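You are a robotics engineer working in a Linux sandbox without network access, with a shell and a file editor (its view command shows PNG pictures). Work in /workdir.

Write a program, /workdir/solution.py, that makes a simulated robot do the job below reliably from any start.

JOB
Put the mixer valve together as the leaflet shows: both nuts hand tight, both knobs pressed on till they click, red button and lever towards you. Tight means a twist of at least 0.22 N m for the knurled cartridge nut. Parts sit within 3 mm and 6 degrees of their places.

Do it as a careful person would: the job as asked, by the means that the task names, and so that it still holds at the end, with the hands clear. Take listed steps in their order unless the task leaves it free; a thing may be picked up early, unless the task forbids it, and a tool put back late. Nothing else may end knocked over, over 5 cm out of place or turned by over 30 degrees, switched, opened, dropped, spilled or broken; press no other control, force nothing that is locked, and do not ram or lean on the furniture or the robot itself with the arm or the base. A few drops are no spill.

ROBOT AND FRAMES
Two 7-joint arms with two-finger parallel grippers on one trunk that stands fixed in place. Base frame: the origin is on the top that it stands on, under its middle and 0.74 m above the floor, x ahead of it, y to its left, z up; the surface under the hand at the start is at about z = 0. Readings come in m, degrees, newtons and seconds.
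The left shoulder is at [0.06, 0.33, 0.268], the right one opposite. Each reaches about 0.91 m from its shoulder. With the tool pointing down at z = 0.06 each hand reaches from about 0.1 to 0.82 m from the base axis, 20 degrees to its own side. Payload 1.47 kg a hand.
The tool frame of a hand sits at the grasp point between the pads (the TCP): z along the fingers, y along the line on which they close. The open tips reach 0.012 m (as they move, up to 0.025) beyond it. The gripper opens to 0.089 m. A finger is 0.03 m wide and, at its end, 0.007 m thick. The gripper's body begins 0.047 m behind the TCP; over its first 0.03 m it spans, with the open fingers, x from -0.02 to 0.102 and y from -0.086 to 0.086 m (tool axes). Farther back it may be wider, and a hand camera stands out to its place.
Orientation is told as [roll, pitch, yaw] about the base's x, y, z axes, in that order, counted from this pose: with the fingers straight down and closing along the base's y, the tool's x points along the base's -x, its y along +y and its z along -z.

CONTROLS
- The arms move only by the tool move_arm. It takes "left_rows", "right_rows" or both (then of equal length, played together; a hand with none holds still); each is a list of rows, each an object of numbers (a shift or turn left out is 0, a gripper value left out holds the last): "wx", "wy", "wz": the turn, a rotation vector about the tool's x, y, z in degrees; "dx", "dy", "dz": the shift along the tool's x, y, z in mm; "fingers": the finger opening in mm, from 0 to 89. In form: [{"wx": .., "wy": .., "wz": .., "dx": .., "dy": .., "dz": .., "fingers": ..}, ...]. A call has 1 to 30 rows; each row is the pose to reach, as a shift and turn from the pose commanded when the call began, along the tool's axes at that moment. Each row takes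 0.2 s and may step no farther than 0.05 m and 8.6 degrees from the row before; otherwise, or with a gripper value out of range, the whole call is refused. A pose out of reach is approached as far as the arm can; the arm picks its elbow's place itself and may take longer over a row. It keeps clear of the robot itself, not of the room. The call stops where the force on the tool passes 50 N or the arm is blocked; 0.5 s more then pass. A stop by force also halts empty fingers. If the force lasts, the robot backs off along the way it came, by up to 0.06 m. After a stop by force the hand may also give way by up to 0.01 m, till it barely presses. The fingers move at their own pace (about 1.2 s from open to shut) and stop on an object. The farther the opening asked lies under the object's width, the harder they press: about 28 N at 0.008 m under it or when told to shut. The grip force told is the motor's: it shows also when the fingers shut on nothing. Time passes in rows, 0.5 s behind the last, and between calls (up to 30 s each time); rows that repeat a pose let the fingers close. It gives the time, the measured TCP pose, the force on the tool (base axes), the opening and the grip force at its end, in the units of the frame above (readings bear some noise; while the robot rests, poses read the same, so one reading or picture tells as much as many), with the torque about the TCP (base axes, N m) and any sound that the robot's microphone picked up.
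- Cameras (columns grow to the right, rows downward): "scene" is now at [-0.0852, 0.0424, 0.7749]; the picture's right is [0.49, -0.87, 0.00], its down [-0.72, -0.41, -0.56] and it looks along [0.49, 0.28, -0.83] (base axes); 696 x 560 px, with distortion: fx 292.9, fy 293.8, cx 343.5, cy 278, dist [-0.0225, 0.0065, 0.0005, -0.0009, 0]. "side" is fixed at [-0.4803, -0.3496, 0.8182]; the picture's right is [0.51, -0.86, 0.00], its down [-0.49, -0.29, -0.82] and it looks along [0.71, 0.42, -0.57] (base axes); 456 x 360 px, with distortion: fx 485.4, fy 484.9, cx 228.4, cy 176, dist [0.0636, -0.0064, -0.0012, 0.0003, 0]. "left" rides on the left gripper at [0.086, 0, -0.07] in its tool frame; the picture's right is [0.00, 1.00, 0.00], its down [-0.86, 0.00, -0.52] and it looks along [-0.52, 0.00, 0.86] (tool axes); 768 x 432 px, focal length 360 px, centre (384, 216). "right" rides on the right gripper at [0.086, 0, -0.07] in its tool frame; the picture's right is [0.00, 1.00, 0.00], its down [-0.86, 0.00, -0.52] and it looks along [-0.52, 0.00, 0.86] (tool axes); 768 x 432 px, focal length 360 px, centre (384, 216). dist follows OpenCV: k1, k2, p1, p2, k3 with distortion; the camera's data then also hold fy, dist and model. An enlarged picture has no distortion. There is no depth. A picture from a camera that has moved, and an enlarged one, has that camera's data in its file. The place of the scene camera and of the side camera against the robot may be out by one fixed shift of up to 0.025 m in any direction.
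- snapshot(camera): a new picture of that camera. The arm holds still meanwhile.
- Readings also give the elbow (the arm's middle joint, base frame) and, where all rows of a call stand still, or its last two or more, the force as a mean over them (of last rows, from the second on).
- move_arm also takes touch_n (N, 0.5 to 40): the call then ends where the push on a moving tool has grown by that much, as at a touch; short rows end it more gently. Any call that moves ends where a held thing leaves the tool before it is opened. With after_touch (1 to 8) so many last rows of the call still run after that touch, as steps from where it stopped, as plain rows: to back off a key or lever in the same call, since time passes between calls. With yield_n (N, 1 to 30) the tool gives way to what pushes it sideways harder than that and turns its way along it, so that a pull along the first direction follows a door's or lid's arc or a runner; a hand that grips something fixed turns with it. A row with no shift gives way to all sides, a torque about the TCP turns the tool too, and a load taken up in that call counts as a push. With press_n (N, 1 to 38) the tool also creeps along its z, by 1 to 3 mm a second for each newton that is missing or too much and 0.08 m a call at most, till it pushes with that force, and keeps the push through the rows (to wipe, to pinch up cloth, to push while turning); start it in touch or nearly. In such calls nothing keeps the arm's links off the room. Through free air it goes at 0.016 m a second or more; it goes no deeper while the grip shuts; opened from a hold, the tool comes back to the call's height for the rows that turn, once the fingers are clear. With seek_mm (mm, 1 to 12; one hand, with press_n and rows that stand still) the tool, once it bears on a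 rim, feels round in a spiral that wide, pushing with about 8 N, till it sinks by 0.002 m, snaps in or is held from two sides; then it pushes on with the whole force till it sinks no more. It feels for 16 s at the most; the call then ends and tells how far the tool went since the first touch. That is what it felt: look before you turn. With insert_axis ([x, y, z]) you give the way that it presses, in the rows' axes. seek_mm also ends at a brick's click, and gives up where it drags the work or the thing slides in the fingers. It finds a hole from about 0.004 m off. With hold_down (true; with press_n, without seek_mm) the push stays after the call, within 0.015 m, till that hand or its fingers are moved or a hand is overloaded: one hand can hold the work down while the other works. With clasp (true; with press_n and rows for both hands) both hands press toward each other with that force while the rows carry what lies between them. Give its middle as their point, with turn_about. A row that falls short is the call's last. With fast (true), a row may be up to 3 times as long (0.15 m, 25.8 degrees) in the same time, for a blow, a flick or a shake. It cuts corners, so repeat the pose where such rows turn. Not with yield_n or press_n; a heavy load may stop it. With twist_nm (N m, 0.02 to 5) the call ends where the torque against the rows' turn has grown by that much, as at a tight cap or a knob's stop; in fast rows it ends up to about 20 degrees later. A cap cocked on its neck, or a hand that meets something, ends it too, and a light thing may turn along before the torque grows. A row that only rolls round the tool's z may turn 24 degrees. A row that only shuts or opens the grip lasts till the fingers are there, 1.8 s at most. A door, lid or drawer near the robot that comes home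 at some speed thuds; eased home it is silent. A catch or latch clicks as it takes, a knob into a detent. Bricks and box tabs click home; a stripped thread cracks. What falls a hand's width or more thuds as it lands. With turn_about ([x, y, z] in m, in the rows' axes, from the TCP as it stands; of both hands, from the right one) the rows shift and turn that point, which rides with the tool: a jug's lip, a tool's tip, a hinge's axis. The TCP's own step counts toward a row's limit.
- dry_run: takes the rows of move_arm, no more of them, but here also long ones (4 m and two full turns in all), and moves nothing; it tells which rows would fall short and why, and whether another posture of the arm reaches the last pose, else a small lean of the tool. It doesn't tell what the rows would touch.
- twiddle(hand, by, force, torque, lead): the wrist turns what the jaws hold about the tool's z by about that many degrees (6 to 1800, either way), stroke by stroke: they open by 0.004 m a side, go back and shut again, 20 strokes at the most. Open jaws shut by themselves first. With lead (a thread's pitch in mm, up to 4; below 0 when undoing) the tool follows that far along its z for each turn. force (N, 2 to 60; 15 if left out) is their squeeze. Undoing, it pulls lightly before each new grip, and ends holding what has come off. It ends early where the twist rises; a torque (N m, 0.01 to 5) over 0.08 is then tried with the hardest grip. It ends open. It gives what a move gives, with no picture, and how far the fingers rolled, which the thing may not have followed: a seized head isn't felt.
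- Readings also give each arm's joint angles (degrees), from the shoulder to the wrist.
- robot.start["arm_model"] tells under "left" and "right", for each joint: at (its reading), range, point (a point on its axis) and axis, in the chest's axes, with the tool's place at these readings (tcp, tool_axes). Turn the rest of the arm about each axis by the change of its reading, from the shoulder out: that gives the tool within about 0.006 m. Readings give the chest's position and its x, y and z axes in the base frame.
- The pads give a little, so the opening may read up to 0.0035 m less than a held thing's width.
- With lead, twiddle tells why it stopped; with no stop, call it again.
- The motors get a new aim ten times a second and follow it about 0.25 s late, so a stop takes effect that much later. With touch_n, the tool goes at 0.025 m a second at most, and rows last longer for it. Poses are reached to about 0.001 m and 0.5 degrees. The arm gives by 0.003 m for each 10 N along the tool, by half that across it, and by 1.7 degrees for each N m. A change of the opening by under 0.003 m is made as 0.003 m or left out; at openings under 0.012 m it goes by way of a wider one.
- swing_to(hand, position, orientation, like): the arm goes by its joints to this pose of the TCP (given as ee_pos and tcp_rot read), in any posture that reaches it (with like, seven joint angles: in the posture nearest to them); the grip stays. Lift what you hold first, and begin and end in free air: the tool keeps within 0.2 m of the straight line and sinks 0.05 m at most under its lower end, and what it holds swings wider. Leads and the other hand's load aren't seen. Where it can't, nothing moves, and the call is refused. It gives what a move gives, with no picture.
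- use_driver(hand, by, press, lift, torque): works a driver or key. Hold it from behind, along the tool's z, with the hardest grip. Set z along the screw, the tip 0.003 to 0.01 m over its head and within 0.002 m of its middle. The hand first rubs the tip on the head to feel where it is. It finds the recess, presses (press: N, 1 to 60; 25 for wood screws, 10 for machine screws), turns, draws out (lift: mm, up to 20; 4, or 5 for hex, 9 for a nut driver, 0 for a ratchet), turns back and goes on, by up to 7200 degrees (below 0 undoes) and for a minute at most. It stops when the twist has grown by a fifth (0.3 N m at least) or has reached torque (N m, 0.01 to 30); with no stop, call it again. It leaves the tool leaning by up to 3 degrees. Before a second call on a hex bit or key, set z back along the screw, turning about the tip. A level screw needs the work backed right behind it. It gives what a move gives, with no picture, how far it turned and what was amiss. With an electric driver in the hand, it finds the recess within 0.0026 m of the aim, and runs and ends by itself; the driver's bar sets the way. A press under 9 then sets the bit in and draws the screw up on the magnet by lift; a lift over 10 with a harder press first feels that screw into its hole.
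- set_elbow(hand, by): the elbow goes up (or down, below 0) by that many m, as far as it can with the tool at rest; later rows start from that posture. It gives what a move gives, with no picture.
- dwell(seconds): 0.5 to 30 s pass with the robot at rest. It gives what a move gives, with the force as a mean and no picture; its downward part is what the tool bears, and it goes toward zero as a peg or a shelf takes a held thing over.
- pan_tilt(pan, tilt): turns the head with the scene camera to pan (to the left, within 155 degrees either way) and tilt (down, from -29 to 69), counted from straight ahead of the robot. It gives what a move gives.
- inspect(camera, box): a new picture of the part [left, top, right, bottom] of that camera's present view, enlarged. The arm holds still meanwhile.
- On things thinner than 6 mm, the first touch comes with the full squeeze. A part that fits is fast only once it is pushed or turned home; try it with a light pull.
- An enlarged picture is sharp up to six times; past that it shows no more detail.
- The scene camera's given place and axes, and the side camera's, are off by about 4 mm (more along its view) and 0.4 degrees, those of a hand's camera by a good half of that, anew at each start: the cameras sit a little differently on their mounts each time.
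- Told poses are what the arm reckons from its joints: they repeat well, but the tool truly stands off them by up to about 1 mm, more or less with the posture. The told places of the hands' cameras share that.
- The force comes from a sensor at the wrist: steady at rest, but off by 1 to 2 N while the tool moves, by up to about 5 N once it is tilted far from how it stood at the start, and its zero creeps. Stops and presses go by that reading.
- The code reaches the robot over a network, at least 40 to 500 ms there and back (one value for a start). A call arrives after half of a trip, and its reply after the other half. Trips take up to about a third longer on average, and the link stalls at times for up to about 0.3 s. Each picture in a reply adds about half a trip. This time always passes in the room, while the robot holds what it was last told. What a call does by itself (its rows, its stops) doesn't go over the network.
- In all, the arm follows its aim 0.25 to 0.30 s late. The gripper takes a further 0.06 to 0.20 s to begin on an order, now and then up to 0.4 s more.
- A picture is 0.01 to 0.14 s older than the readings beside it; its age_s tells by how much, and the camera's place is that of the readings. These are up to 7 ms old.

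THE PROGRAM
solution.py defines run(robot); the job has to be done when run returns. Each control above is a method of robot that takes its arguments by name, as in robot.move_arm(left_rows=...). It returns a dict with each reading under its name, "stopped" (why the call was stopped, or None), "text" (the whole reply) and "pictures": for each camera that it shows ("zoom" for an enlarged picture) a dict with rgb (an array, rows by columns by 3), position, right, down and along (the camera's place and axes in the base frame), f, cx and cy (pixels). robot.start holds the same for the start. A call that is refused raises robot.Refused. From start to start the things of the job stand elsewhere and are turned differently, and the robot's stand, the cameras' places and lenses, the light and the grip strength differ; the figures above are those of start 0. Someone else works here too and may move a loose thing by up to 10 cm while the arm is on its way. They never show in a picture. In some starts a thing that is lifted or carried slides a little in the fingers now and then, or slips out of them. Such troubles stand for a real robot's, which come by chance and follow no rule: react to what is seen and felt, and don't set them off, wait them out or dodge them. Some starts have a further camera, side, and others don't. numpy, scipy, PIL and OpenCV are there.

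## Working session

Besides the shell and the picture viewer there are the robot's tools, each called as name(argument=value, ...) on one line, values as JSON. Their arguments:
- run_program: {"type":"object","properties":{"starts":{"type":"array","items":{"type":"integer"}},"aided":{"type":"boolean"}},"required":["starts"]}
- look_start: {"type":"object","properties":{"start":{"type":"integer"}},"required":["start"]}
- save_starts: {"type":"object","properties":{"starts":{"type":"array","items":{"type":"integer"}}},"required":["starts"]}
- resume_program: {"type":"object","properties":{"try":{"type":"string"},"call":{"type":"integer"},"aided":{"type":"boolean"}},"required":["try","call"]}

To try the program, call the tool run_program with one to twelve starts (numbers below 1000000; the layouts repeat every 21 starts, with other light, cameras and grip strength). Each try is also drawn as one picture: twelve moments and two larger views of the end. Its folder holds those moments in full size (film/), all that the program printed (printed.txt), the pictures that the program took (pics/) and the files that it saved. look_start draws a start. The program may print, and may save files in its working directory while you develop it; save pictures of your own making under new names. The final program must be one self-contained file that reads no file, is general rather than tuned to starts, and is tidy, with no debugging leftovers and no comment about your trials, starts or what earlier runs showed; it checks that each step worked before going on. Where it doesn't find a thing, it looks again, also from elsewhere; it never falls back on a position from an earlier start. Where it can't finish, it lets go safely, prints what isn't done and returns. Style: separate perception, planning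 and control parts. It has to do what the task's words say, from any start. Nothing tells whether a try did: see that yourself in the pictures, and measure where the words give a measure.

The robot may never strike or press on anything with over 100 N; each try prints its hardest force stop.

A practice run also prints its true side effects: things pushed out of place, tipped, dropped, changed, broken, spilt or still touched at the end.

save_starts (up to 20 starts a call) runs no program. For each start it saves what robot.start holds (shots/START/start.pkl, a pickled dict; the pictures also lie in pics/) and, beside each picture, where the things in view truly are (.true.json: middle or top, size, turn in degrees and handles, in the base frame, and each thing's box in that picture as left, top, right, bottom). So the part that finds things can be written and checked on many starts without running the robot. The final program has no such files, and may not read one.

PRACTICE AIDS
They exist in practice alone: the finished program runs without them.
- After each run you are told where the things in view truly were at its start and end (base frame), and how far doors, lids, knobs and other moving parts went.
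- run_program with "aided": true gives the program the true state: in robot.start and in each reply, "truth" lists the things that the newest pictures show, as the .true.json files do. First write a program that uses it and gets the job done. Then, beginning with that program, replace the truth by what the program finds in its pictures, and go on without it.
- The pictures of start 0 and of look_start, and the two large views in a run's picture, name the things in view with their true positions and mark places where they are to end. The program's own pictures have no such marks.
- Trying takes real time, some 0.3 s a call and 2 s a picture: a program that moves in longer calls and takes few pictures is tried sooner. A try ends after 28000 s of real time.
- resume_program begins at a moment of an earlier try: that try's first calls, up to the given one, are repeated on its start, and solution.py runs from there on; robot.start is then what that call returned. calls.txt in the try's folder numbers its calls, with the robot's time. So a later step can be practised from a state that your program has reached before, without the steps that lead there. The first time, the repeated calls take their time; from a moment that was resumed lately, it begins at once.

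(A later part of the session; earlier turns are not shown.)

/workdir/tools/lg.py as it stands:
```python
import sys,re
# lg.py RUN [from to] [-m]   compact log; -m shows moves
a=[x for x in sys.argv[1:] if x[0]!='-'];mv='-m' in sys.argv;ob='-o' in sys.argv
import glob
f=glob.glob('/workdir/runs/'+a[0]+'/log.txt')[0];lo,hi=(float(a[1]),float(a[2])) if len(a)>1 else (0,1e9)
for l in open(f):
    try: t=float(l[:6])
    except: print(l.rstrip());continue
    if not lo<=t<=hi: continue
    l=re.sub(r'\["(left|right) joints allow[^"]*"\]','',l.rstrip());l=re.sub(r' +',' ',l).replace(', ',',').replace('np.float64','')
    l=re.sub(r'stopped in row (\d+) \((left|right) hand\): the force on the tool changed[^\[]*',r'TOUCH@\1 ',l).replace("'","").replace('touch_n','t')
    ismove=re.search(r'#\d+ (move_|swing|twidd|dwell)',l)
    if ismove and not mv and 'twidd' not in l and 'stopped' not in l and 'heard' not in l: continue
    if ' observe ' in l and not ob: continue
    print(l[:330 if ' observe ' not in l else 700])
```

```bash
cd /workdir; python3 tools/lg.py 020_start109 620 760 -m | cut -c1-220 | grep -v "swing" | head -80
```

```text
 621.0 #241 move_ r (1,{fingers: 54.4}) -> [100.7,131.9,124.4] [-0.1,0.0,-105.0] q [76,7,9,127,-1,46,11] F [-0.1,-0.3,0.2] Mz -0.01 w 54.9
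 623.6 #242 move_ r (2,{dx: 0.4,dy: 0.6,dz: 43.4,wx: -0.1,wz: -0.5}) {t: 4.0} -> [101.1,132.3,81.2] [-0.1,0.0,-104.5] q [83,12,2,129,0,39,10] F [-0.4,-0.2,0.3] Mz 0.0 w 54.9
 626.9 #243 move_ r (12,{dx: -0.1,dy: 0.3,dz: 45.2,wx: -0.1}) {t: 4.0} -> [101.2,132.2,36.2] [-0.1,0.0,-104.5] q [82,18,2,130,-1,32,10] F [0.0,-0.2,0.1] Mz 0.01 w 54.9
 628.6 #244 move_ r (1,{fingers: 0.0}) -> [101.1,132.0,36.0] [0.3,0.2,-104.5] q [83,18,2,130,-2,32,11] F [-0.7,0.1,0.1] Mz 0.0 w 41.7
 630.8 #245 move_ r (7,{dx: 0.5,dy: 0.6,dz: -90.0,wx: 0.3,wy: -0.2}) -> [101.6,132.3,126.0] [0.0,-0.4,-104.5] q [81,7,4,126,-1,47,10] F [0.0,-0.2,-1.1] Mz 0.0 w 41.7
 636.6 #248 in hand 0.2s lever knob 0.78 change [ 0.78 0.08 -1.48] [ 0.4 -1.01 0.2 ] hold [ 0.82 0. 33.21]
 638.7 #249 move_ r (2,{dx: -1.0,dy: -0.7,dz: 13.0,wx: -0.5,wy: 1.0,wz: -0.6}) -> [331.4,76.5,156.6] [0.8,1.1,-45.0] q [58,8,-3,120,2,51,-80] F [0.0,-0.1,-1.0] Mz 0.0 w 41.7
 640.0 #250 move_ r (2,{dx: -0.7,dy: 0.1,dz: 9.4,wx: 0.1,wy: 0.1,wz: 0.2}) {t: 4.0} -> [331.5,76.0,146.6] [0.8,1.1,-45.0] q [58,8,-2,121,2,50,-80] F [-0.1,-0.2,-0.9] Mz 0.0 w 41.7
 642.0 #251 move_ r (15,{dx: -0.6,dy: 0.1,dz: 29.4,wx: 0.1,wy: 0.1,wz: 0.2}) {t: 10} -> [330.8,76.3,141.1] [0.5,1.2,-44.9] q [58,9,-2,121,2,49,-80] F [-1.0,-0.5,-1.1] Mz 0.0 w 41.7 TOUCH@6 
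 643.4 #252 move_ r (3,{dx: 0.6,dy: 0.2,dz: -27.2}) -> [332.2,76.1,169.3] [0.6,1.2,-44.9] q [58,7,-2,119,2,53,-80] F [-0.3,-0.2,-1.2] Mz 0.01 w 41.7
 643.4 #253 in hand 0.2s lever knob 0.78 change [-0. 0.01 0.05] [ 0.04 0.02 -0.06] hold [ 0.81 0.01 33.26]
 645.4 #254 move_ r (2,{dx: 0.1,dy: -0.2,dz: 13.1,wx: -0.2,wz: 0.4}) -> [331.7,75.9,155.8] [0.5,1.2,-45.4] q [58,8,-2,120,2,51,-80] F [0.1,-0.3,-0.7] Mz 0.0 w 41.7
 646.7 #255 move_ r (2,{dy: 0.3,dz: 8.6,wx: -0.2,wz: -0.1}) {t: 4.0} -> [331.5,77.0,147.7] [1.2,1.2,-45.4] q [58,8,-2,121,2,49,-80] F [0.0,-0.1,-0.5] Mz 0.01 w 41.7
 648.7 #256 move_ r (16,{dx: -1.4,dy: -0.9,dz: 30.4,wx: 0.5,wz: -0.1}) {t: 10} -> [331.0,76.7,143.5] [1.1,1.3,-45.4] q [58,8,-2,122,2,48,-80] F [0.3,-0.4,-0.9] Mz 0.0 w 41.7 TOUCH@6 
 652.1 #257 move_ r (3,{}) {press_n: 8,seek_mm: 3} -> [330.0,76.2,131.4] [0.6,1.0,-45.5] q [57,10,-1,122,2,47,-80] F [0.0,-0.8,1.4] Mz 0.01 w 41.7 stopped in row 3 (right hand): it sank and bears again,or is held from tw
 653.8 #258 move_ r (8,{dx: -0.2,dy: -0.1,dz: 14.1}) {t: 10} -> [330.3,76.6,131.4] [0.6,1.1,-45.5] q [57,10,-1,122,2,47,-80] F [-0.2,-0.7,1.3] Mz 0.0 w 41.7 TOUCH@5 
 655.5 #259 move_ r (4,{dx: 0.7,dy: 0.4,dz: -36.9}) -> [329.9,76.3,168.2] [0.7,1.1,-45.5] q [57,7,-1,120,1,53,-79] F [-0.1,-0.2,-0.8] Mz 0.01 w 41.7
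 655.5 #260 in hand 0.2s lever knob 0.79 change [-0.29 -0.04 -0.01] [ 0.06 -0.86 0.08] hold [ 0.53 -0.03 33.25]
 657.4 #261 move_ r (2,{dx: -1.8,dy: 1.2,dz: 12.0,wx: -0.1,wy: 1.0,wz: -0.3}) -> [332.2,76.6,156.1] [0.6,1.9,-45.4] q [56,8,-1,120,2,51,-81] F [0.0,-0.2,-0.4] Mz 0.01 w 41.7
 658.7 #262 move_ r (2,{dx: -0.5,dy: -0.6,dz: 8.9,wx: -0.2,wy: 0.2,wz: -0.2}) {t: 4.0} -> [332.1,76.0,147.3] [0.9,2.3,-44.9] q [56,8,-1,121,3,49,-82] F [-0.1,-0.1,-0.4] Mz 0.0 w 41.7
 660.8 #263 move_ r (16,{dx: -1.0,dy: -0.4,dz: 30.1,wx: 0.1,wy: -0.3,wz: 0.3}) {t: 10} -> [331.1,75.9,142.4] [0.9,2.3,-44.9] q [56,8,0,122,3,48,-82] F [0.0,-0.5,-0.7] Mz 0.01 w 41.7 TOUCH@7 
 664.0 #264 move_ r (3,{}) {press_n: 8,seek_mm: 4} -> [330.4,76.3,131.2] [0.7,1.8,-45.0] q [56,10,0,122,2,47,-81] F [-0.4,-0.9,1.3] Mz 0.01 w 41.7 stopped in row 3 (right hand): it sank and bears again,or is held from tw
 665.7 #265 move_ r (7,{dx: -0.4,dy: -0.2,dz: 13.9}) {t: 10} -> [330.7,76.5,131.2] [0.8,1.8,-45.0] q [56,10,0,122,2,47,-81] F [-0.4,-0.9,1.1] Mz 0.0 w 41.7 TOUCH@4 
 667.4 #266 move_ r (4,{dx: 1.2,dy: 0.5,dz: -37.1}) -> [330.2,75.4,167.9] [0.8,1.8,-45.0] q [55,6,0,120,2,53,-80] F [0.0,-0.7,-1.1] Mz 0.01 w 41.7
 667.4 #267 in hand 0.2s lever knob 0.79 change [-0.11 -0.01 -0.1 ] [ 0.02 -0.69 0.03] hold [ 0.42 -0.04 33.15]
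 669.4 #268 move_ r (2,{dx: -1.4,dy: 1.6,dz: 11.8,wy: 0.9,wz: 0.2}) -> [333.2,76.5,156.3] [0.8,2.7,-45.0] q [55,8,0,120,3,51,-82] F [-0.2,0.0,-0.7] Mz 0.01 w 41.7
 670.6 #269 move_ r (2,{dx: -0.1,dy: -1.2,dz: 9.2,wz: 0.2}) {t: 4.0} -> [331.2,76.0,147.4] [1.1,3.1,-45.4] q [55,8,0,122,4,49,-82] F [0.1,-0.2,-1.0] Mz 0.01 w 41.7
 672.8 #270 move_ r (16,{dx: -2.4,dy: 0.1,dz: 30.2,wx: 0.3,wy: -0.4,wz: -0.3}) {t: 10} -> [331.2,75.7,141.3] [1.1,3.1,-45.4] q [55,8,1,122,4,48,-82] F [-0.4,0.0,-0.7] Mz 0.0 w 41.7 TOUCH@6 
 685.8 #271 move_ r (3,{}) {press_n: 8,seek_mm: 5} -> [331.1,75.7,131.1] [0.4,2.8,-45.4] q [53,10,2,122,3,47,-81] F [-0.4,-0.2,1.0] Mz 0.01 w 41.7 stopped in row 3 (right hand): it sank and bears again,or is held from tw
 687.6 #272 move_ r (7,{dx: -0.7,dy: -0.1,dz: 13.8}) {t: 10} -> [331.1,75.7,131.1] [0.3,2.8,-45.5] q [53,10,2,122,3,47,-81] F [-0.5,-0.6,1.2] Mz 0.0 w 41.7 TOUCH@5 
 689.3 #273 move_ r (4,{dx: 1.8,dy: 0.2,dz: -37.1}) -> [331.1,75.3,168.6] [0.4,2.8,-45.5] q [53,6,2,120,3,53,-81] F [0.0,0.2,-0.9] Mz 0.0 w 41.7
 689.3 #273 EXC in insert Setback("the lever knob doesnt go on")
 689.3 #274 in hand 0.2s lever knob 0.79 change [-0.45 0. 0.04] [ 0.05 -1. -0.02] hold [-0.03 -0.04 33.19]
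 689.3 #274 plan_set_down 0.6s (right,106.07,detours 0,[537.8,223.9,33.1],lean 4,[49,69,0,43,1,65,-26])
 694.9 #277 in hand 0.2s lever knob 0.75 change [ 0.03 -0.05 0. ] [-0.06 0.07 0.74] hold [ 0. -0.09 33.19]
 699.5 #278 move_ r (3,{dx: 0.9,dy: 0.6,dz: 74.9,wx: 0.2,wz: -0.7}) {t: 4.0} -> [538.3,223.8,48.8] [0.9,3.7,-104.6] q [48,68,1,42,0,67,-26] F [-0.2,-0.1,-0.9] Mz 0.0 w 41.7
 702.8 #279 move_ r (18,{dx: -1.7,dy: -0.8,dz: 25.6,wz: -0.2}) {t: 4.0} -> [538.3,223.8,36.1] [0.9,3.6,-104.6] q [48,69,1,42,0,66,-26] F [0.0,-0.4,0.3] Mz 0.0 w 41.7 TOUCH@12 
 702.8 #279 let go lever knob 0.00 [539.2,225.7,3.0] y164.3 t0.1 bottom 3.0
 704.3 #280 move_ r (1,{fingers: 54.7}) -> [538.2,223.8,36.0] [0.9,3.6,-104.6] q [48,69,1,42,0,66,-26] F [-0.1,-0.2,-0.1] Mz 0.0 w 54.9
 706.9 #281 move_ r (9,{dz: -90.0}) -> [535.8,218.3,126.1] [0.9,3.7,-104.6] q [48,62,2,40,-1,75,-26] F [-0.2,-0.2,0.3] Mz -0.01 w 54.9
 706.9 #281 plan_grasp 0.1s (left,32.9,detours 0,[539.2,225.7,34.7],lean 0,[12,22,0,124,0,34,-93])
 708.2 #282 move_ l (1,{fingers: 54.4}) -> [201.1,188.5,629.9] [-0.1,-0.1,120.6] q [41,-17,2,56,1,140,-16] F [0.2,0.5,0.2] Mz -0.01 w 54.3
 715.0 #287 refind lever knob 0.86 [538.1,224.0,-0.1] y164.7 t0.0 was lever knob 0.85 [538.4,224.1,0.0] y165.0 t0.0
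 715.0 #287 plan_grasp 0.1s (left,12.18,detours 0,[538.1,224.0,34.7],lean 0,[13,22,0,124,0,34,-93])
 717.8 #288 move_ l (1,{fingers: 54.4}) -> [539.1,225.5,124.8] [0.0,0.2,74.5] q [12,11,0,121,0,48,-93] F [0.1,0.4,0.2] Mz 0.0 w 54.3
 720.4 #289 move_ l (2,{dx: 1.6,dy: 0.6,dz: 45.1,wy: -0.2,wz: -0.2}) {t: 4.0} -> [537.8,223.8,79.8] [0.2,-0.3,74.6] q [13,16,0,123,0,41,-92] F [0.2,0.5,0.3] Mz 0.0 w 54.3
 723.7 #290 move_ l (12,{dy: -0.4,dz: 45.1,wx: 0.2,wy: 0.3,wz: -0.1}) {t: 4.0} -> [538.8,224.4,34.8] [-0.1,0.2,74.6] q [12,22,0,124,0,34,-93] F [0.3,0.4,0.3] Mz 0.0 w 54.3
 726.0 #291 move_ l (1,{fingers: 0.0}) -> [538.5,224.4,34.5] [0.0,0.2,74.6] q [12,22,0,124,0,34,-93] F [0.2,0.4,0.7] Mz 0.0 w 41.7
 728.4 #292 move_ l (7,{dx: 0.8,dy: 0.3,dz: -90.2,wy: -0.2,wz: -0.1}) -> [537.9,224.4,125.2] [-0.1,0.2,74.6] q [12,11,1,121,0,48,-93] F [0.3,0.3,-0.6] Mz 0.0 w 41.7
 733.0 #295 in hand 0.2s lever knob 0.8 change [-0.52 -0.76 -0.11] [-0.14 -0.47 -0.22] hold [-0.15 -0.76 34.47]
 735.0 #296 move_ l (2,{dx: 0.1,dz: 12.3,wx: 0.1,wy: 0.4,wz: 0.3}) -> [329.3,76.8,157.1] [0.0,0.2,134.6] q [44,-14,0,144,0,50,-2] F [0.3,0.4,-0.6] Mz -0.01 w 41.7
 736.2 #297 move_ l (2,{dx: 0.5,dy: 0.4,dz: 8.6,wx: 0.1,wy: 0.5,wz: -0.2}) {t: 4.0} -> [329.7,75.9,148.8] [-0.2,1.0,134.6] q [44,-13,0,145,0,47,-2] F [0.2,0.4,-0.4] Mz -0.01 w 41.7
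 739.9 #298 move_ l (16,{dx: -0.9,dy: 0.2,dz: 30.3,wx: -0.1,wy: -0.3,wz: -0.2}) {t: 10} -> [330.3,76.4,129.6] [-0.2,0.9,135.1] q [43,-11,0,147,0,44,-2] F [-0.1,0.7,1.1] Mz 0.0 w 41.7 TOUCH@14 
 739.9 #298 let go lever knob 0.00 [331.2,76.7,95.1] y-134.5 t0.2 bottom 95.1
 741.4 #299 move_ l (1,{fingers: 50.4}) -> [330.3,76.4,129.6] [-0.2,0.9,135.1] q [43,-11,0,147,0,44,-2] F [0.3,0.3,0.3] Mz 0.0 w 50.7
 743.1 #300 move_ l (4,{dx: 0.6,dy: -0.1,dz: -39.9}) -> [329.5,76.3,169.4] [-0.2,0.9,135.1] q [43,-16,0,143,0,51,-2] F [0.2,0.4,-0.2] Mz -0.02 w 50.7
 743.1 #301 on seat lever knob 0.9 [-0.42 0.81 1.48 0.05 -0.05 -0.76]
 743.1 #301 plan_fastening 0.1s (left,9.04,detours 0,[334.4,72.3,147.3],lean 0,[43,-11,0,143,0,48,-2])
 745.6 #302 move_ l (1,{fingers: 0.0}) -> [329.5,76.4,169.4] [-0.2,0.9,135.1] q [43,-16,0,143,0,51,-2] F [0.2,0.5,0.0] Mz -0.01 w 0.0
 749.1 #304 move_ l (5,{dx: -0.2,dy: 0.1,dz: 33.3,wy: -0.1}) {t: 4.0} -> [334.1,72.3,153.7] [0.0,0.0,135.1] q [43,-12,0,143,0,49,-2] F [0.1,0.5,0.2] Mz -0.01 w 0.0
 751.5 #305 HEARD snap
 751.5 #305 move_ l (12,{dx: 0.2,dy: -0.2,dz: 33.2}) {t: 24} -> [334.9,72.1,147.0] [0.0,-0.3,135.1] q [43,-11,0,143,0,48,-2] F [0.2,0.3,0.3] Mz 0.0 w 0.0 TOUCH@8 [heard: snap]
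 753.2 #306 move_ l (4,{dx: -0.7,dy: 0.2,dz: -39.8,wy: 0.3}) -> [333.7,72.2,187.5] [0.0,0.2,135.1] q [42,-15,1,140,0,55,-2] F [0.5,0.2,0.4] Mz -0.01 w 0.0
 755.4 #307 move_ l (1,{fingers: 54.4}) -> [333.3,72.4,186.8] [0.0,0.1,135.1] q [42,-15,1,140,0,55,-2] F [0.2,0.5,0.2] Mz -0.01 w 54.0
 755.4 #308 on seat lever knob 0.92 [-0.62 0.76 0.51 0.24 -0.2 -0.67]
```

```bash
cd /workdir; cat src/b_shapes.py
```

```text
# =============================================================================
# Shapes of the valve and its parts
# =============================================================================

RED, BLUE, BRASS, GREY, DARK, CHROME, ANY = range(7)
LIFT_OFF = 0.15  # sight lines start this far outside a surface


def ring_points(radius, count):
    """Points on a level circle, with the outward and the forward direction at each."""
    angle = (np.arange(count) + 0.5) * 2 * np.pi / count
    out = np.c_[np.cos(angle), np.sin(angle), np.zeros(count)]
    return radius * out, out, np.cross(UP, out)


def spread(start, end, spacing):
    """Points along a line, clear of its ends."""
    count = max(1, round(norm(np.subtract(end, start)) / spacing))
    return np.linspace(start, end, 2 * count + 1)[1::2]


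def rows_of(*columns):
    """A table with one row for each point of the first column."""
    return np.column_stack([np.broadcast_to(c, (len(columns[0]), np.shape(c)[-1])) for c in columns])


def box_distance(points, low, high):
    gap = np.maximum(low - points, points - high)
    return np.minimum(gap.max(-1), 0) + norm(np.maximum(gap, 0), axis=-1)


class Lathe:
    """A body of revolution. Its profile lists (radius, height, paint of the face that follows),
    outward along the foot, up the outside and inward along the top."""

    def __init__(self, *profile, pose=shift()):
        self.pose = pose
        self.corners = np.array([corner[:2] for corner in profile], float)
        self.paints = [corner[2] for corner in profile]
        self.ends = np.roll(self.corners, -1, axis=0)
        run = self.ends - self.corners
        self.normals = run[:, ::-1] * [1, -1] / norm(run, axis=1)[:, None]
        self.radius, top = self.corners.max(0)
        self.low = np.array([-self.radius, -self.radius, self.corners[:, 1].min()])
        self.high = np.array([self.radius, self.radius, top])
        cells = (self.corners - [0, self.low[2]]) * 20
        self.section = np.zeros(cells.max(0).astype(int)[::-1] + 3, np.uint8)
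        cv2.fillPoly(self.section, [np.round(cells + [0, 1]).astype(np.int32)], 1)

    def contains(self, p):
        row = np.clip((p[..., 2] - self.low[2]) * 20 + 1.5, 0, self.section.shape[0] - 1)
        column = np.minimum(np.hypot(p[..., 0], p[..., 1]) * 20 + 0.5, self.section.shape[1] - 1)
        return self.section[row.astype(int), column.astype(int)] > 0

    def distance(self, p):
        radial = np.hypot(p[..., 0], p[..., 1]) - self.radius
        axial = np.maximum(self.low[2] - p[..., 2], p[..., 2] - self.high[2])
        return np.minimum(np.maximum(radial, axial), 0) + np.hypot(np.maximum(radial, 0), np.maximum(axial, 0))

    def creases(self, spacing):
        for (radius, z), (nr, nz) in zip(self.corners, self.normals + np.roll(self.normals, 1, axis=0)):
            if radius > 0:
                points, out, forward = ring_points(radius, max(10, round(6.3 * radius / spacing)))
                yield rows_of(points + z * UP, (nr * out + nz * UP) / np.hypot(nr, nz), forward)

    def outlines(self, eye, spacing):
        level = np.hypot(eye[0], eye[1])
        for (r0, z0), (r1, z1) in zip(self.corners, self.ends):
            if abs(r0 - r1) < 0.2 and z1 - z0 > 3 and level > r0:
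                for side in (-1, 1):
                    angle = np.arctan2(eye[1], eye[0]) + side * np.arccos(r0 / level)
                    out = np.array([np.cos(angle), np.sin(angle), 0])
                    yield rows_of(spread(r0 * out + z0 * UP, r0 * out + z1 * UP, spacing), out, UP)

    def skin(self, spacing):
        for start, end, (nr, nz), paint in zip(self.corners, self.ends, self.normals, self.paints):
            for radius, z in spread(start, end, spacing) if paint != ANY else ():
                points, out, _ = ring_points(radius, max(4, round(6.3 * radius / spacing)))
                yield rows_of(points + z * UP, nr * out + nz * UP, [paint])


def rod(radius, bottom, top, paint, pose=shift()):
    return Lathe((0, bottom, paint), (radius, bottom, paint), (radius, top, paint), (0, top, ANY), pose=pose)


class Block:
    """A box, perhaps with upright holes (x, y, radius)."""

    def __init__(self, low, high, paint=ANY, sides=None, holes=(), pose=shift()):
        self.low, self.high = np.array(low, float), np.array(high, float)
        self.paints = [paint if sides is None else sides] * 2 + [paint]
        self.holes, self.pose = holes, pose

    def in_hole(self, p, margin=0.0):
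        found = np.zeros(p.shape[:-1], bool)
        for x, y, radius in self.holes:
            found |= np.hypot(p[..., 0] - x, p[..., 1] - y) < radius + margin
        return found

    def contains(self, p):
        return ((p > self.low) & (p < self.high)).all(-1) & ~self.in_hole(p)

    def distance(self, p):
        return box_distance(p, self.low, self.high)

    def creases(self, spacing):
        for axis, signs in itertools.product(range(3), itertools.product((-1, 1), repeat=2)):
            out, forward = np.insert(signs, axis, 0), np.eye(3)[axis]
            start, end = np.where(out > 0, self.high, self.low), np.where(out < 0, self.low, self.high)
            if norm(end - start) > 2:
                yield rows_of(spread(start, end, spacing), out / np.sqrt(2), forward)
        for (x, y, radius), (z, side) in itertools.product(self.holes, ((self.low[2], -1), (self.high[2], 1))):
            points, out, forward = ring_points(radius, round(6.3 * radius / spacing))
            yield rows_of(points + [x, y, z], (side * UP - out) / np.sqrt(2), forward)

    def outlines(self, eye, spacing):
        return ()

    def skin(self, spacing):
        for axis, (corner, side) in itertools.product(range(3), ((self.low, -1), (self.high, 1))):
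            if self.paints[axis] != ANY:
                lines = [[corner[k]] if k == axis else spread(self.low[k], self.high[k], spacing) for k in range(3)]
                points = np.array(list(itertools.product(*lines)))
                yield rows_of(points[~self.in_hole(points, 1)], side * np.eye(3)[axis], [self.paints[axis]])


def moved_rows(pose, table):
    """Rows of point, outward direction and forward direction or paint, in another frame."""
    table = table.copy()
    table[:, :3] = apply(pose, table[:, :3])
    for k in range(3, table.shape[1] - 2, 3):
        table[:, k:k + 3] = table[:, k:k + 3] @ pose[:3, :3].T
    return table


class Body:
    """A rigid thing made of lathes and blocks."""

    def __init__(self, *pieces, spacing=1.5):
        self.pieces, self.spacing = pieces, spacing
        self.backs = [inv(piece.pose) for piece in pieces]
        corners = np.vstack([apply(p.pose, list(itertools.product(*zip(p.low, p.high)))) for p in pieces])
        self.low, self.high = corners.min(0), corners.max(0)
        self.middle = (self.low + self.high) / 2
        self.size = norm(self.high - self.low) / 2

    def contains(self, points):
        return np.any([p.contains(apply(back, points)) for p, back in zip(self.pieces, self.backs)], axis=0)

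    def distance(self, points):
        return np.min([p.distance(apply(back, points)) for p, back in zip(self.pieces, self.backs)], axis=0)

    @cached_property
    def creases(self):
        table = np.vstack([moved_rows(p.pose, rows) for p in self.pieces for rows in p.creases(self.spacing)])
        return table[~self.contains(table[:, :3] + LIFT_OFF * table[:, 3:6])]

    @cached_property
    def corners(self):
        """A few points that outline the body."""
        return self.creases[np.unique((self.creases[:, :3] / 4).round(), axis=0, return_index=True)[1], :3]

    @cached_property
    def skin(self):
        """Painted points; a later piece covers an earlier one."""
        table = np.zeros((0, 7))
        for piece, back in zip(self.pieces, self.backs):
            table = table[~piece.contains(apply(back, table[:, :3] - LIFT_OFF * table[:, 3:6]))]
            table = np.vstack([table] + [moved_rows(piece.pose, rows) for rows in piece.skin(2 * self.spacing)])
        return table

    def blocks(self, points, eye):
        """Whether the body stands between each point and the eye."""
        way = eye - points + 1e-9
        one, other = (self.low - points) / way, (self.high - points) / way
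        enter = np.maximum(np.minimum(one, other).max(1), 0.3 / norm(way, axis=1))
        leave = np.minimum(np.maximum(one, other).min(1), 1)
        hit = enter < leave
        shares = enter[hit, None] + (leave - enter)[hit, None] * np.linspace(0.05, 1, 32) ** 2
        hit[hit] = self.contains(points[hit, None] + way[hit, None] * shares[..., None]).any(1)
        return hit

    def in_sight(self, table, eye):
        return table[~self.blocks(table[:, :3] + LIFT_OFF * table[:, 3:6], eye)]

    def edges_from(self, eye, most=10000):
        outlines = [moved_rows(p.pose, rows) for p, back in zip(self.pieces, self.backs)
                    for rows in p.outlines(apply(back, eye), self.spacing)]
        table = np.vstack([self.creases] + outlines)
        return self.in_sight(table[::1 + len(table) // most], eye)

    def skin_from(self, eye, up, most):
        """Painted points in sight. Chrome counts as grey where it mirrors the ceiling."""
        way = eye - self.skin[:, :3]
        way /= norm(way, axis=1)[:, None]
        facing = (way * self.skin[:, 3:6]).sum(1)
        table = self.skin.copy()
        table[(table[:, 6] == CHROME) & (2 * facing * (table[:, 3:6] @ up) - way @ up > 0.3), 6] = GREY
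        groups = [table[(table[:, 6] == paint) & (facing > 0.2)] for paint in range(CHROME)]
        return self.in_sight(np.vstack([group[::1 + len(group) // most] for group in groups]), eye)


def cartridge_body(paint, *band):
    return Body(Lathe((0, 0, paint), (10.9, 0, ANY), (12, 3.2, ANY), (12, 4.8, paint), *band,
                      (12, 20.4, ANY), (12, 21.9, paint), (11.9, 26.4, paint), (9, 26.4, paint),
                      (9, 41, paint), (8.1, 42.6, paint), (0, 42.6, ANY)),
                Lathe((0, 42, ANY), (3.95, 42, BRASS), (3.95, 60.8, BRASS), (3, 62.5, BRASS), (0, 62.5, ANY)))


WHITE_CARTRIDGE = cartridge_body(GREY, (12, 8.0, ANY), (12, 17.0, ANY))
BLUE_CARTRIDGE = cartridge_body(BLUE)
NUT = Body(Lathe((15.5, 0, BRASS), (17.65, 0, BRASS), (17.65, 14.6, BRASS), (16.95, 16, BRASS),
                 (9.65, 16, BRASS), (9.65, 9.3, BRASS), (15.5, 9.3, BRASS)))
STOP_RING = Body(Lathe((10.25, 0, RED), (14.75, 0, RED), (14.75, 8.9, RED), (10.25, 8.9, RED),
                       (9.3, 7.5, RED), (9.3, 1.4, RED)))
SLEEVE = Body(Lathe((19.3, 0, CHROME), (21.1, 0, CHROME), (21.1, 45, CHROME), (19.3, 45, ANY),
                    (18.45, 43.6, DARK), (18.45, 1.4, ANY)))
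FACE_PLATE = Body(Block((-88, -28, 0), (88, 28, 8), GREY, ANY, holes=[(-42, 0, 21.9), (42, 0, 21.9)]),
                  rod(5.9, 7.6, 8, ANY, shift(76)), rod(5.9, 7.6, 8, RED, shift(-76, 12)),
                  rod(5.9, 7.6, 8, BLUE, shift(-76, -12)), spacing=2.0)
BARE_KNOB = Body(Lathe((6.3, 0, CHROME), (20.7, 0, CHROME), (20.7, 27.4, ANY), (19.5, 29, CHROME), (0, 29, ANY),
                       (0, 17, ANY), (4.1, 17, ANY), (4.1, 2.2, ANY)))
TEMPERATURE_KNOB = Body(*BARE_KNOB.pieces, Block((-4.4, -25.7, 17.5), (4.4, -12.3, 30.5), RED))
LEVER_KNOB = Body(*BARE_KNOB.pieces, Block((-1.2, -19, 28.6), (1.2, -4, 29), ANY),
                  rod(3.9, 19, 47.7, CHROME, shift(z=22.3) @ turn(x=90)))

BORE_X = 42.0
MOUTHS = np.array([[-BORE_X, 0, 73], [BORE_X, 0, 73]])
BOSS = ((12.25, 48, ANY), (15, 48, BRASS), (15, 73, BRASS), (13.5, 73, BRASS), (12.25, 71.7, BRASS))
POST = ((0, 48, ANY), (5, 48, BRASS), (5, 67, BRASS), (3.9, 68, BRASS), (0, 68, ANY))
VALVE_TOP = Body(*[Lathe(*BOSS, pose=shift(x)) for x in (-BORE_X, BORE_X)],
                 *[Lathe(*POST, pose=shift(x)) for x in (-75, 0, 75)])
VALVE = Body(Block((-134, -55, 0), (134, 55, 16)), Block((-81, -22, 16), (81, 22, 48), BRASS),
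             Block((-12, 22, 21), (12, 40, 45)), *VALVE_TOP.pieces,
             *[rod(4, 16, 23, ANY, shift(x, y)) for x in (-68, 68) for y in (-34, 34)],
             *[rod(radius, near, far, paint, shift(z=33) @ turn(y=90 * side))
               for side, cap in ((-1, RED), (1, BLUE))
               for radius, near, far, paint in ((11.5, 81, 95, ANY), (7.5, 95, 118, ANY), (8.3, 118, 132, cap))],
             spacing=2.0)
PLATE_REST = Body(Block((-73, -160, 0), (-55, -104, 12)), Block((75, -160, 0), (93, -104, 12)),
                  Block((-55, -142, 0), (75, -122, 12)))

SHEET = shift(y=-96) @ turn(x=60.5)
LEAFLET = Body(Block((-210, 0, -2), (210, 304, 0), GREY, ANY, pose=SHEET), spacing=8.0)
EASEL = Body(Block((-216, -6, -60), (216, 310, 6), pose=SHEET), Block((-216, -20, 0), (216, 105, 130)))
WALL = Body(Block((-1500, -20, -100), (1500, 300, 1500)))
ARM_FOOT = Body(rod(64, 0, 18, ANY), rod(49, 0, 170, ANY), Block((-115, -30, 0), (-40, 30, 80)))
STAND = Body(rod(51, 0, 46, ANY), rod(39, 46, 90, ANY), Block((-106, -28, 83), (75, 28, 108)),
             rod(37, 83, 108, ANY, shift(-72)))
POLE = Body(rod(22, 0, 680, ANY))
POLE_POSE = shift(-12, 0, 105) @ turn(y=-10)


@lru_cache(maxsize=None)
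def fingers_body(opening):
    """The two fingers in the tool frame."""
    tip, pad = finger_reach(opening), opening / 2
    sizes = ((15.5, pad, pad + 9, tip - 16, tip + 0.5), (15.5, pad, pad + 14, tip - 42, tip - 16),
             (18, pad - 2, pad + 36, -60, tip - 38))
    return Body(*[Block((-x, inner, back), (x, outer, front), pose=turn(z=side))
                  for side in (0, 180) for x, inner, outer, back, front in sizes])
```

```bash
cd /workdir; cat src/c_vision.py | sed -n 1,240p
```

```text
# =============================================================================
# Perception: pictures and model matching
# =============================================================================


def ramp(values, zero, one):
    return np.clip((values - zero) / (one - zero), 0, 1)


def tones(rgb):
    """Redness, yellowness and lightness, on a logarithmic scale."""
    r, g, b = np.moveaxis(np.log(rgb.astype(np.float32) + 12), -1, 0)
    return np.stack([r - g, g - b, (r + g) / 2], axis=-1)


class View:
    """A picture with its pinhole camera. `wood` holds the bench's tones in that camera."""

    def __init__(self, rgb, pose, focal, centre, wood):
        self.rgb, self.pose, self.focal, self.centre, self.wood = rgb, pose, focal, np.asarray(centre), wood
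        self.eye = place(pose)
        self.extent = np.array(rgb.shape[1::-1])

    def posed(self, pose):
        return View(self.rgb, pose, self.focal, self.centre, self.wood)

    def pixels(self, seen):
        """Where points of the camera's frame fall in the picture."""
        return seen[..., :2] / np.maximum(seen[..., 2:], 1) * self.focal + self.centre

    def project(self, points):
        return self.pixels(apply(inv(self.pose), points))

    def covers(self, pixels, border=2):
        return ((pixels > border) & (pixels < self.extent - border)).all(-1)

    def density(self, point):
        """Pixels per mm at a point."""
        return self.focal / max(apply(inv(self.pose), point)[2], 1)

    def near(self, point, radius, grain):
        """The picture as a camera at the same spot would take it, aimed at a point, at `grain` mm a pixel."""
        ahead = (point - self.eye) / norm(point - self.eye)
        down = np.cross(ahead, self.pose[:3, 0])
        pose = frame(np.cross(down, ahead), down, ahead, self.eye)
        finer = int(np.clip(np.ceil(self.density(point) * grain - 0.2), 1, 4))
        half, focal = int(radius / grain) + 4, norm(point - self.eye) / grain
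        rays = np.array([[1, 0, 0.5 - half * finer], [0, 1, 0.5 - half * finer], [0, 0, focal * finer]])
        lens = np.array([[self.focal, 0, self.centre[0] - 0.5], [0, self.focal, self.centre[1] - 0.5], [0, 0, 1]])
        rgb = cv2.warpPerspective(self.rgb, lens @ self.pose[:3, :3].T @ pose[:3, :3] @ rays, (2 * half * finer,) * 2,
                                  flags=cv2.INTER_LINEAR | cv2.WARP_INVERSE_MAP, borderValue=(0, 0, 0))
        rgb = cv2.resize(rgb, (2 * half, 2 * half), interpolation=cv2.INTER_AREA)
        return View(rgb, pose, focal, (half, half), self.wood)

    def sample(self, points):
        """The colours at a grid of points; black where the picture ends."""
        pixels = (self.project(points) - 0.5).astype(np.float32)
        return cv2.remap(self.rgb, pixels[..., 0], pixels[..., 1], cv2.INTER_LINEAR)

    @cached_property
    def smooth(self):
        return cv2.GaussianBlur(np.log(self.rgb.astype(np.float32) + 20), (0, 0), 1.0)

    @cached_property
    def edges(self):
        """Edge strength from 0 to 1, as a complex number whose phase is twice the edge's direction."""
        shades = cv2.GaussianBlur(tones(self.rgb), (0, 0), 0.8) * np.float32([1.5, 1.5, 1])
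        slope = (cv2.Scharr(shades, -1, 1, 0) + 1j * cv2.Scharr(shades, -1, 0, 1)) / 32
        square = (slope * slope).sum(-1)
        known = cv2.erode(self.rgb.any(-1).astype(np.uint8), np.ones((5, 5), np.uint8))
        return (known * square / (abs(square) + 0.04 ** 2)).astype(np.complex64)

    @cached_property
    def paints(self):
        return paint_maps(self.rgb, self.wood)


def stitch(tiles, focal):
    """One view from enlarged parts of a camera's picture."""
    low = np.min([-t.centre * focal / t.focal for t in tiles], axis=0)
    high = np.max([(t.extent - t.centre) * focal / t.focal for t in tiles], axis=0)
    width, height = np.ceil(high - low).astype(int)
    rgb = np.zeros((height, width, 3), np.uint8)
    for tile in tiles:
        k = focal / tile.focal
        warp = np.c_[k * np.eye(2), k * (0.5 - tile.centre) - low - 0.5]
        cv2.warpAffine(tile.rgb, warp, (width, height), rgb, borderMode=cv2.BORDER_TRANSPARENT)
    return View(rgb, tiles[0].pose, focal, -low, tiles[0].wood)


def paint_maps(rgb, wood):
    """How well each pixel fits each paint, from 0 to 1."""
    red, yellow, light = np.moveaxis(tones(rgb) - wood.astype(np.float32), -1, 0)
    warmth = yellow + red
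    maps = [ramp(red - 0.3 * np.maximum(yellow, 0), 0.15, 0.4),
            ramp(-warmth, 0.75, 1.05),
            ramp(yellow, 0.1, 0.3) * ramp(red, 0.35, 0.2),
            ramp(-yellow, 0.04, 0.16) * ramp(-warmth, 1.05, 0.8) * ramp(red, 0.2, 0.05) * ramp(light, -1.2, -0.8),
            ramp(-light, 0.3, 0.8)]
    return np.array(maps) * rgb.any(-1)


def edge_points(view, body, pose, screens, most=10000):
    """The body's edges in sight, in its own frame. `screens` lists (body, pose) that may hide some."""
    return unscreened(view, body.edges_from(apply(inv(pose), view.eye), most), pose, screens)


def unscreened(view, table, pose, screens):
    for screen, screen_pose in screens:
        back = inv(screen_pose)
        table = table[~screen.blocks(apply(back @ pose, table[:, :3]), apply(back, view.eye))]
    return table


def edge_normals(view, placement, table):
    """The pixels of edge points and the directions across the edges there."""
    pixels = view.pixels(apply(placement, table[:, :3]))
    along = view.pixels(apply(placement, table[:, :3] + 0.1 * table[:, 6:9])) - pixels
    return pixels, along[:, ::-1] * [1, -1] / (norm(along, axis=1)[:, None] + 1e-9)


def match(view, body, pose, offsets, screens=(), most=260):
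    """How well the edges and the paints fit, each from 0 to 1, with the body shifted by each offset."""
    placement = inv(view.pose) @ pose
    moves = (offsets @ view.pose[:3, :3]).astype(np.float32)

    def cells(points):
        x, y, z = apply(placement, points).astype(np.float32).T[:, :, None] + moves.T[:, None]
        zoom = np.float32(view.focal) / np.maximum(z, 1)
        column = np.clip(x * zoom + np.float32(view.centre[0]), 0, int(view.extent[0]) - 1).astype(np.int32)
        row = np.clip(y * zoom + np.float32(view.centre[1]), 0, int(view.extent[1]) - 1).astype(np.int32)
        return row * int(view.extent[0]) + column

    edges = edge_points(view, body, pose, screens, most)
    skin = unscreened(view, body.skin_from(apply(inv(pose), view.eye), pose[2, :3], most // 6), pose, screens)
    if len(edges) < 8:
        return np.zeros((2, len(offsets)))
    across = edge_normals(view, placement, edges)[1] @ [1, -1j]
    edge_fit = ((across ** 2).astype(np.complex64) @ view.edges.ravel()[cells(edges[:, :3])]).real / len(edges)
    paint_fit, weights = np.full(len(offsets), -0.1), 0.1
    for paint in np.unique(skin[:, 6]).astype(int):
        points = skin[skin[:, 6] == paint, :3]
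        weight = min(len(points), 12)
        paint_fit = paint_fit + weight * np.log(0.1 + 0.9 * view.paints[paint].ravel()[cells(points)].mean(0))
        weights += weight
    return np.array([np.maximum(edge_fit, 0), np.exp(paint_fit / weights)])


def best_match(view, body, poses, offsets, screens=(), most=260):
    """The best score over poses and offsets, and its pose."""
    best = (-1.0, None)
    for pose in poses:
        edge_fit, paint_fit = match(view, body, pose, offsets, screens, most)
        scores = np.sqrt((edge_fit + 0.02) * paint_fit)
        k = scores.argmax()
        if scores[k] > best[0]:
            best = (float(scores[k]), shift(*offsets[k]) @ pose)
    return best


def nearest_edges(view, pixels, normals, window):
    """How far off the strongest nearby edge lies along each normal, and its strength."""
    steps = np.arange(-window - 1, window + 1.01, 0.5)
    profile = 0
    for side in (-1.5, 0, 1.5):
        start = pixels - 0.5 + side * normals[:, ::-1] * [-1, 1]
        grid = (start[:, None] + steps[:, None] * normals[:, None]).astype(np.float32)
        profile = profile + cv2.remap(view.smooth, grid[..., 0], grid[..., 1], cv2.INTER_LINEAR,
                                      borderMode=cv2.BORDER_REPLICATE) / 3
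    slope = norm(profile[:, 2:] - profile[:, :-2], axis=2)
    before, here, after = slope[:, :-2], slope[:, 1:-1], slope[:, 2:]
    merit = np.sqrt(here) * ((here > before) & (here >= after)) * np.exp(-(steps[2:-2] / window) ** 2)
    pick = np.arange(len(pixels)), merit.argmax(1)
    bend = np.minimum(before[pick] - 2 * here[pick] + after[pick], -1e-9)
    found = merit[pick] > 0
    return (steps[2:-2][pick[1]] + 0.25 * (before[pick] - after[pick]) / bend) * found, here[pick] * found


def fit_edges(views, body, placement, sigma, screens=(), windows=(2.0, 1.2, 0.7, 0.45, 0.45), start=0.0):
    """The parameters that lay the body's edges on those in the pictures.

    placement(x, view) gives the poses of the camera and of the body; sigma tells how far each
    parameter may stray from zero; windows are the search widths in mm, round by round.
    """
    sigma = np.asarray(sigma, float)
    x = np.zeros(len(sigma)) + start
    free = np.flatnonzero(sigma)
    tables = []
    for view in views:
        camera, pose = placement(x, view)
        tables.append(edge_points(view.posed(camera), body, pose, screens))

    def in_camera(x, view):
        camera, pose = placement(x, view)
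        return inv(camera) @ pose

    for window in windows:
        slopes, gaps, weights, scales = [], [], [], []
        for view, table in zip(views, tables):
            seen = in_camera(x, view)
            pixels, normals = edge_normals(view, seen, table)
            inside = view.covers(pixels, 4)
            if inside.sum() < 8:
                continue
            points, pixels, normals = table[inside, :3], pixels[inside], normals[inside]
            width = max(1.5, window * view.focal / np.median(apply(seen, points)[:, 2]))
            gap, strength = nearest_edges(view, pixels, normals, width)
            moved = [view.pixels(apply(in_camera(x + 0.01 * np.eye(len(x))[k], view), points)) for k in free]
            slopes.append(np.column_stack([((m - pixels) * normals).sum(1) / 0.01 for m in moved]))
            gaps.append(gap)
            weights.append(ramp(strength, 0.008, 0.04) * min(1, 60 / len(gap)))
            scales.append(np.full(len(gap), width / 3))
        if not gaps:
            break
        slope, gap, weight, scale = (np.concatenate(a) for a in (slopes, gaps, weights, scales))
        step, prior = np.zeros(len(free)), sigma[free] ** -2
        for _ in range(6):
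            robust = weight / (scale ** 2 + (gap - slope @ step) ** 2)
            pull = slope.T @ (robust * gap) - prior * x[free]
            step = np.linalg.solve(slope.T * robust @ slope + np.diag(prior), pull)
        x[free] += step
    return x


def refine(view, body, pose, sigma, screens=(), axes=shift(), **options):
    """The body's pose after a fit; sigma holds shifts and turns about its middle, along the given axes."""
    pivot = shift(*apply(pose, body.middle) - place(axes)) @ axes

    def moved(x):
        return pivot @ nudge(x) @ inv(pivot) @ pose

    return moved(fit_edges([view], body, lambda x, _: (view.pose, moved(x)), sigma, screens, **options))
```

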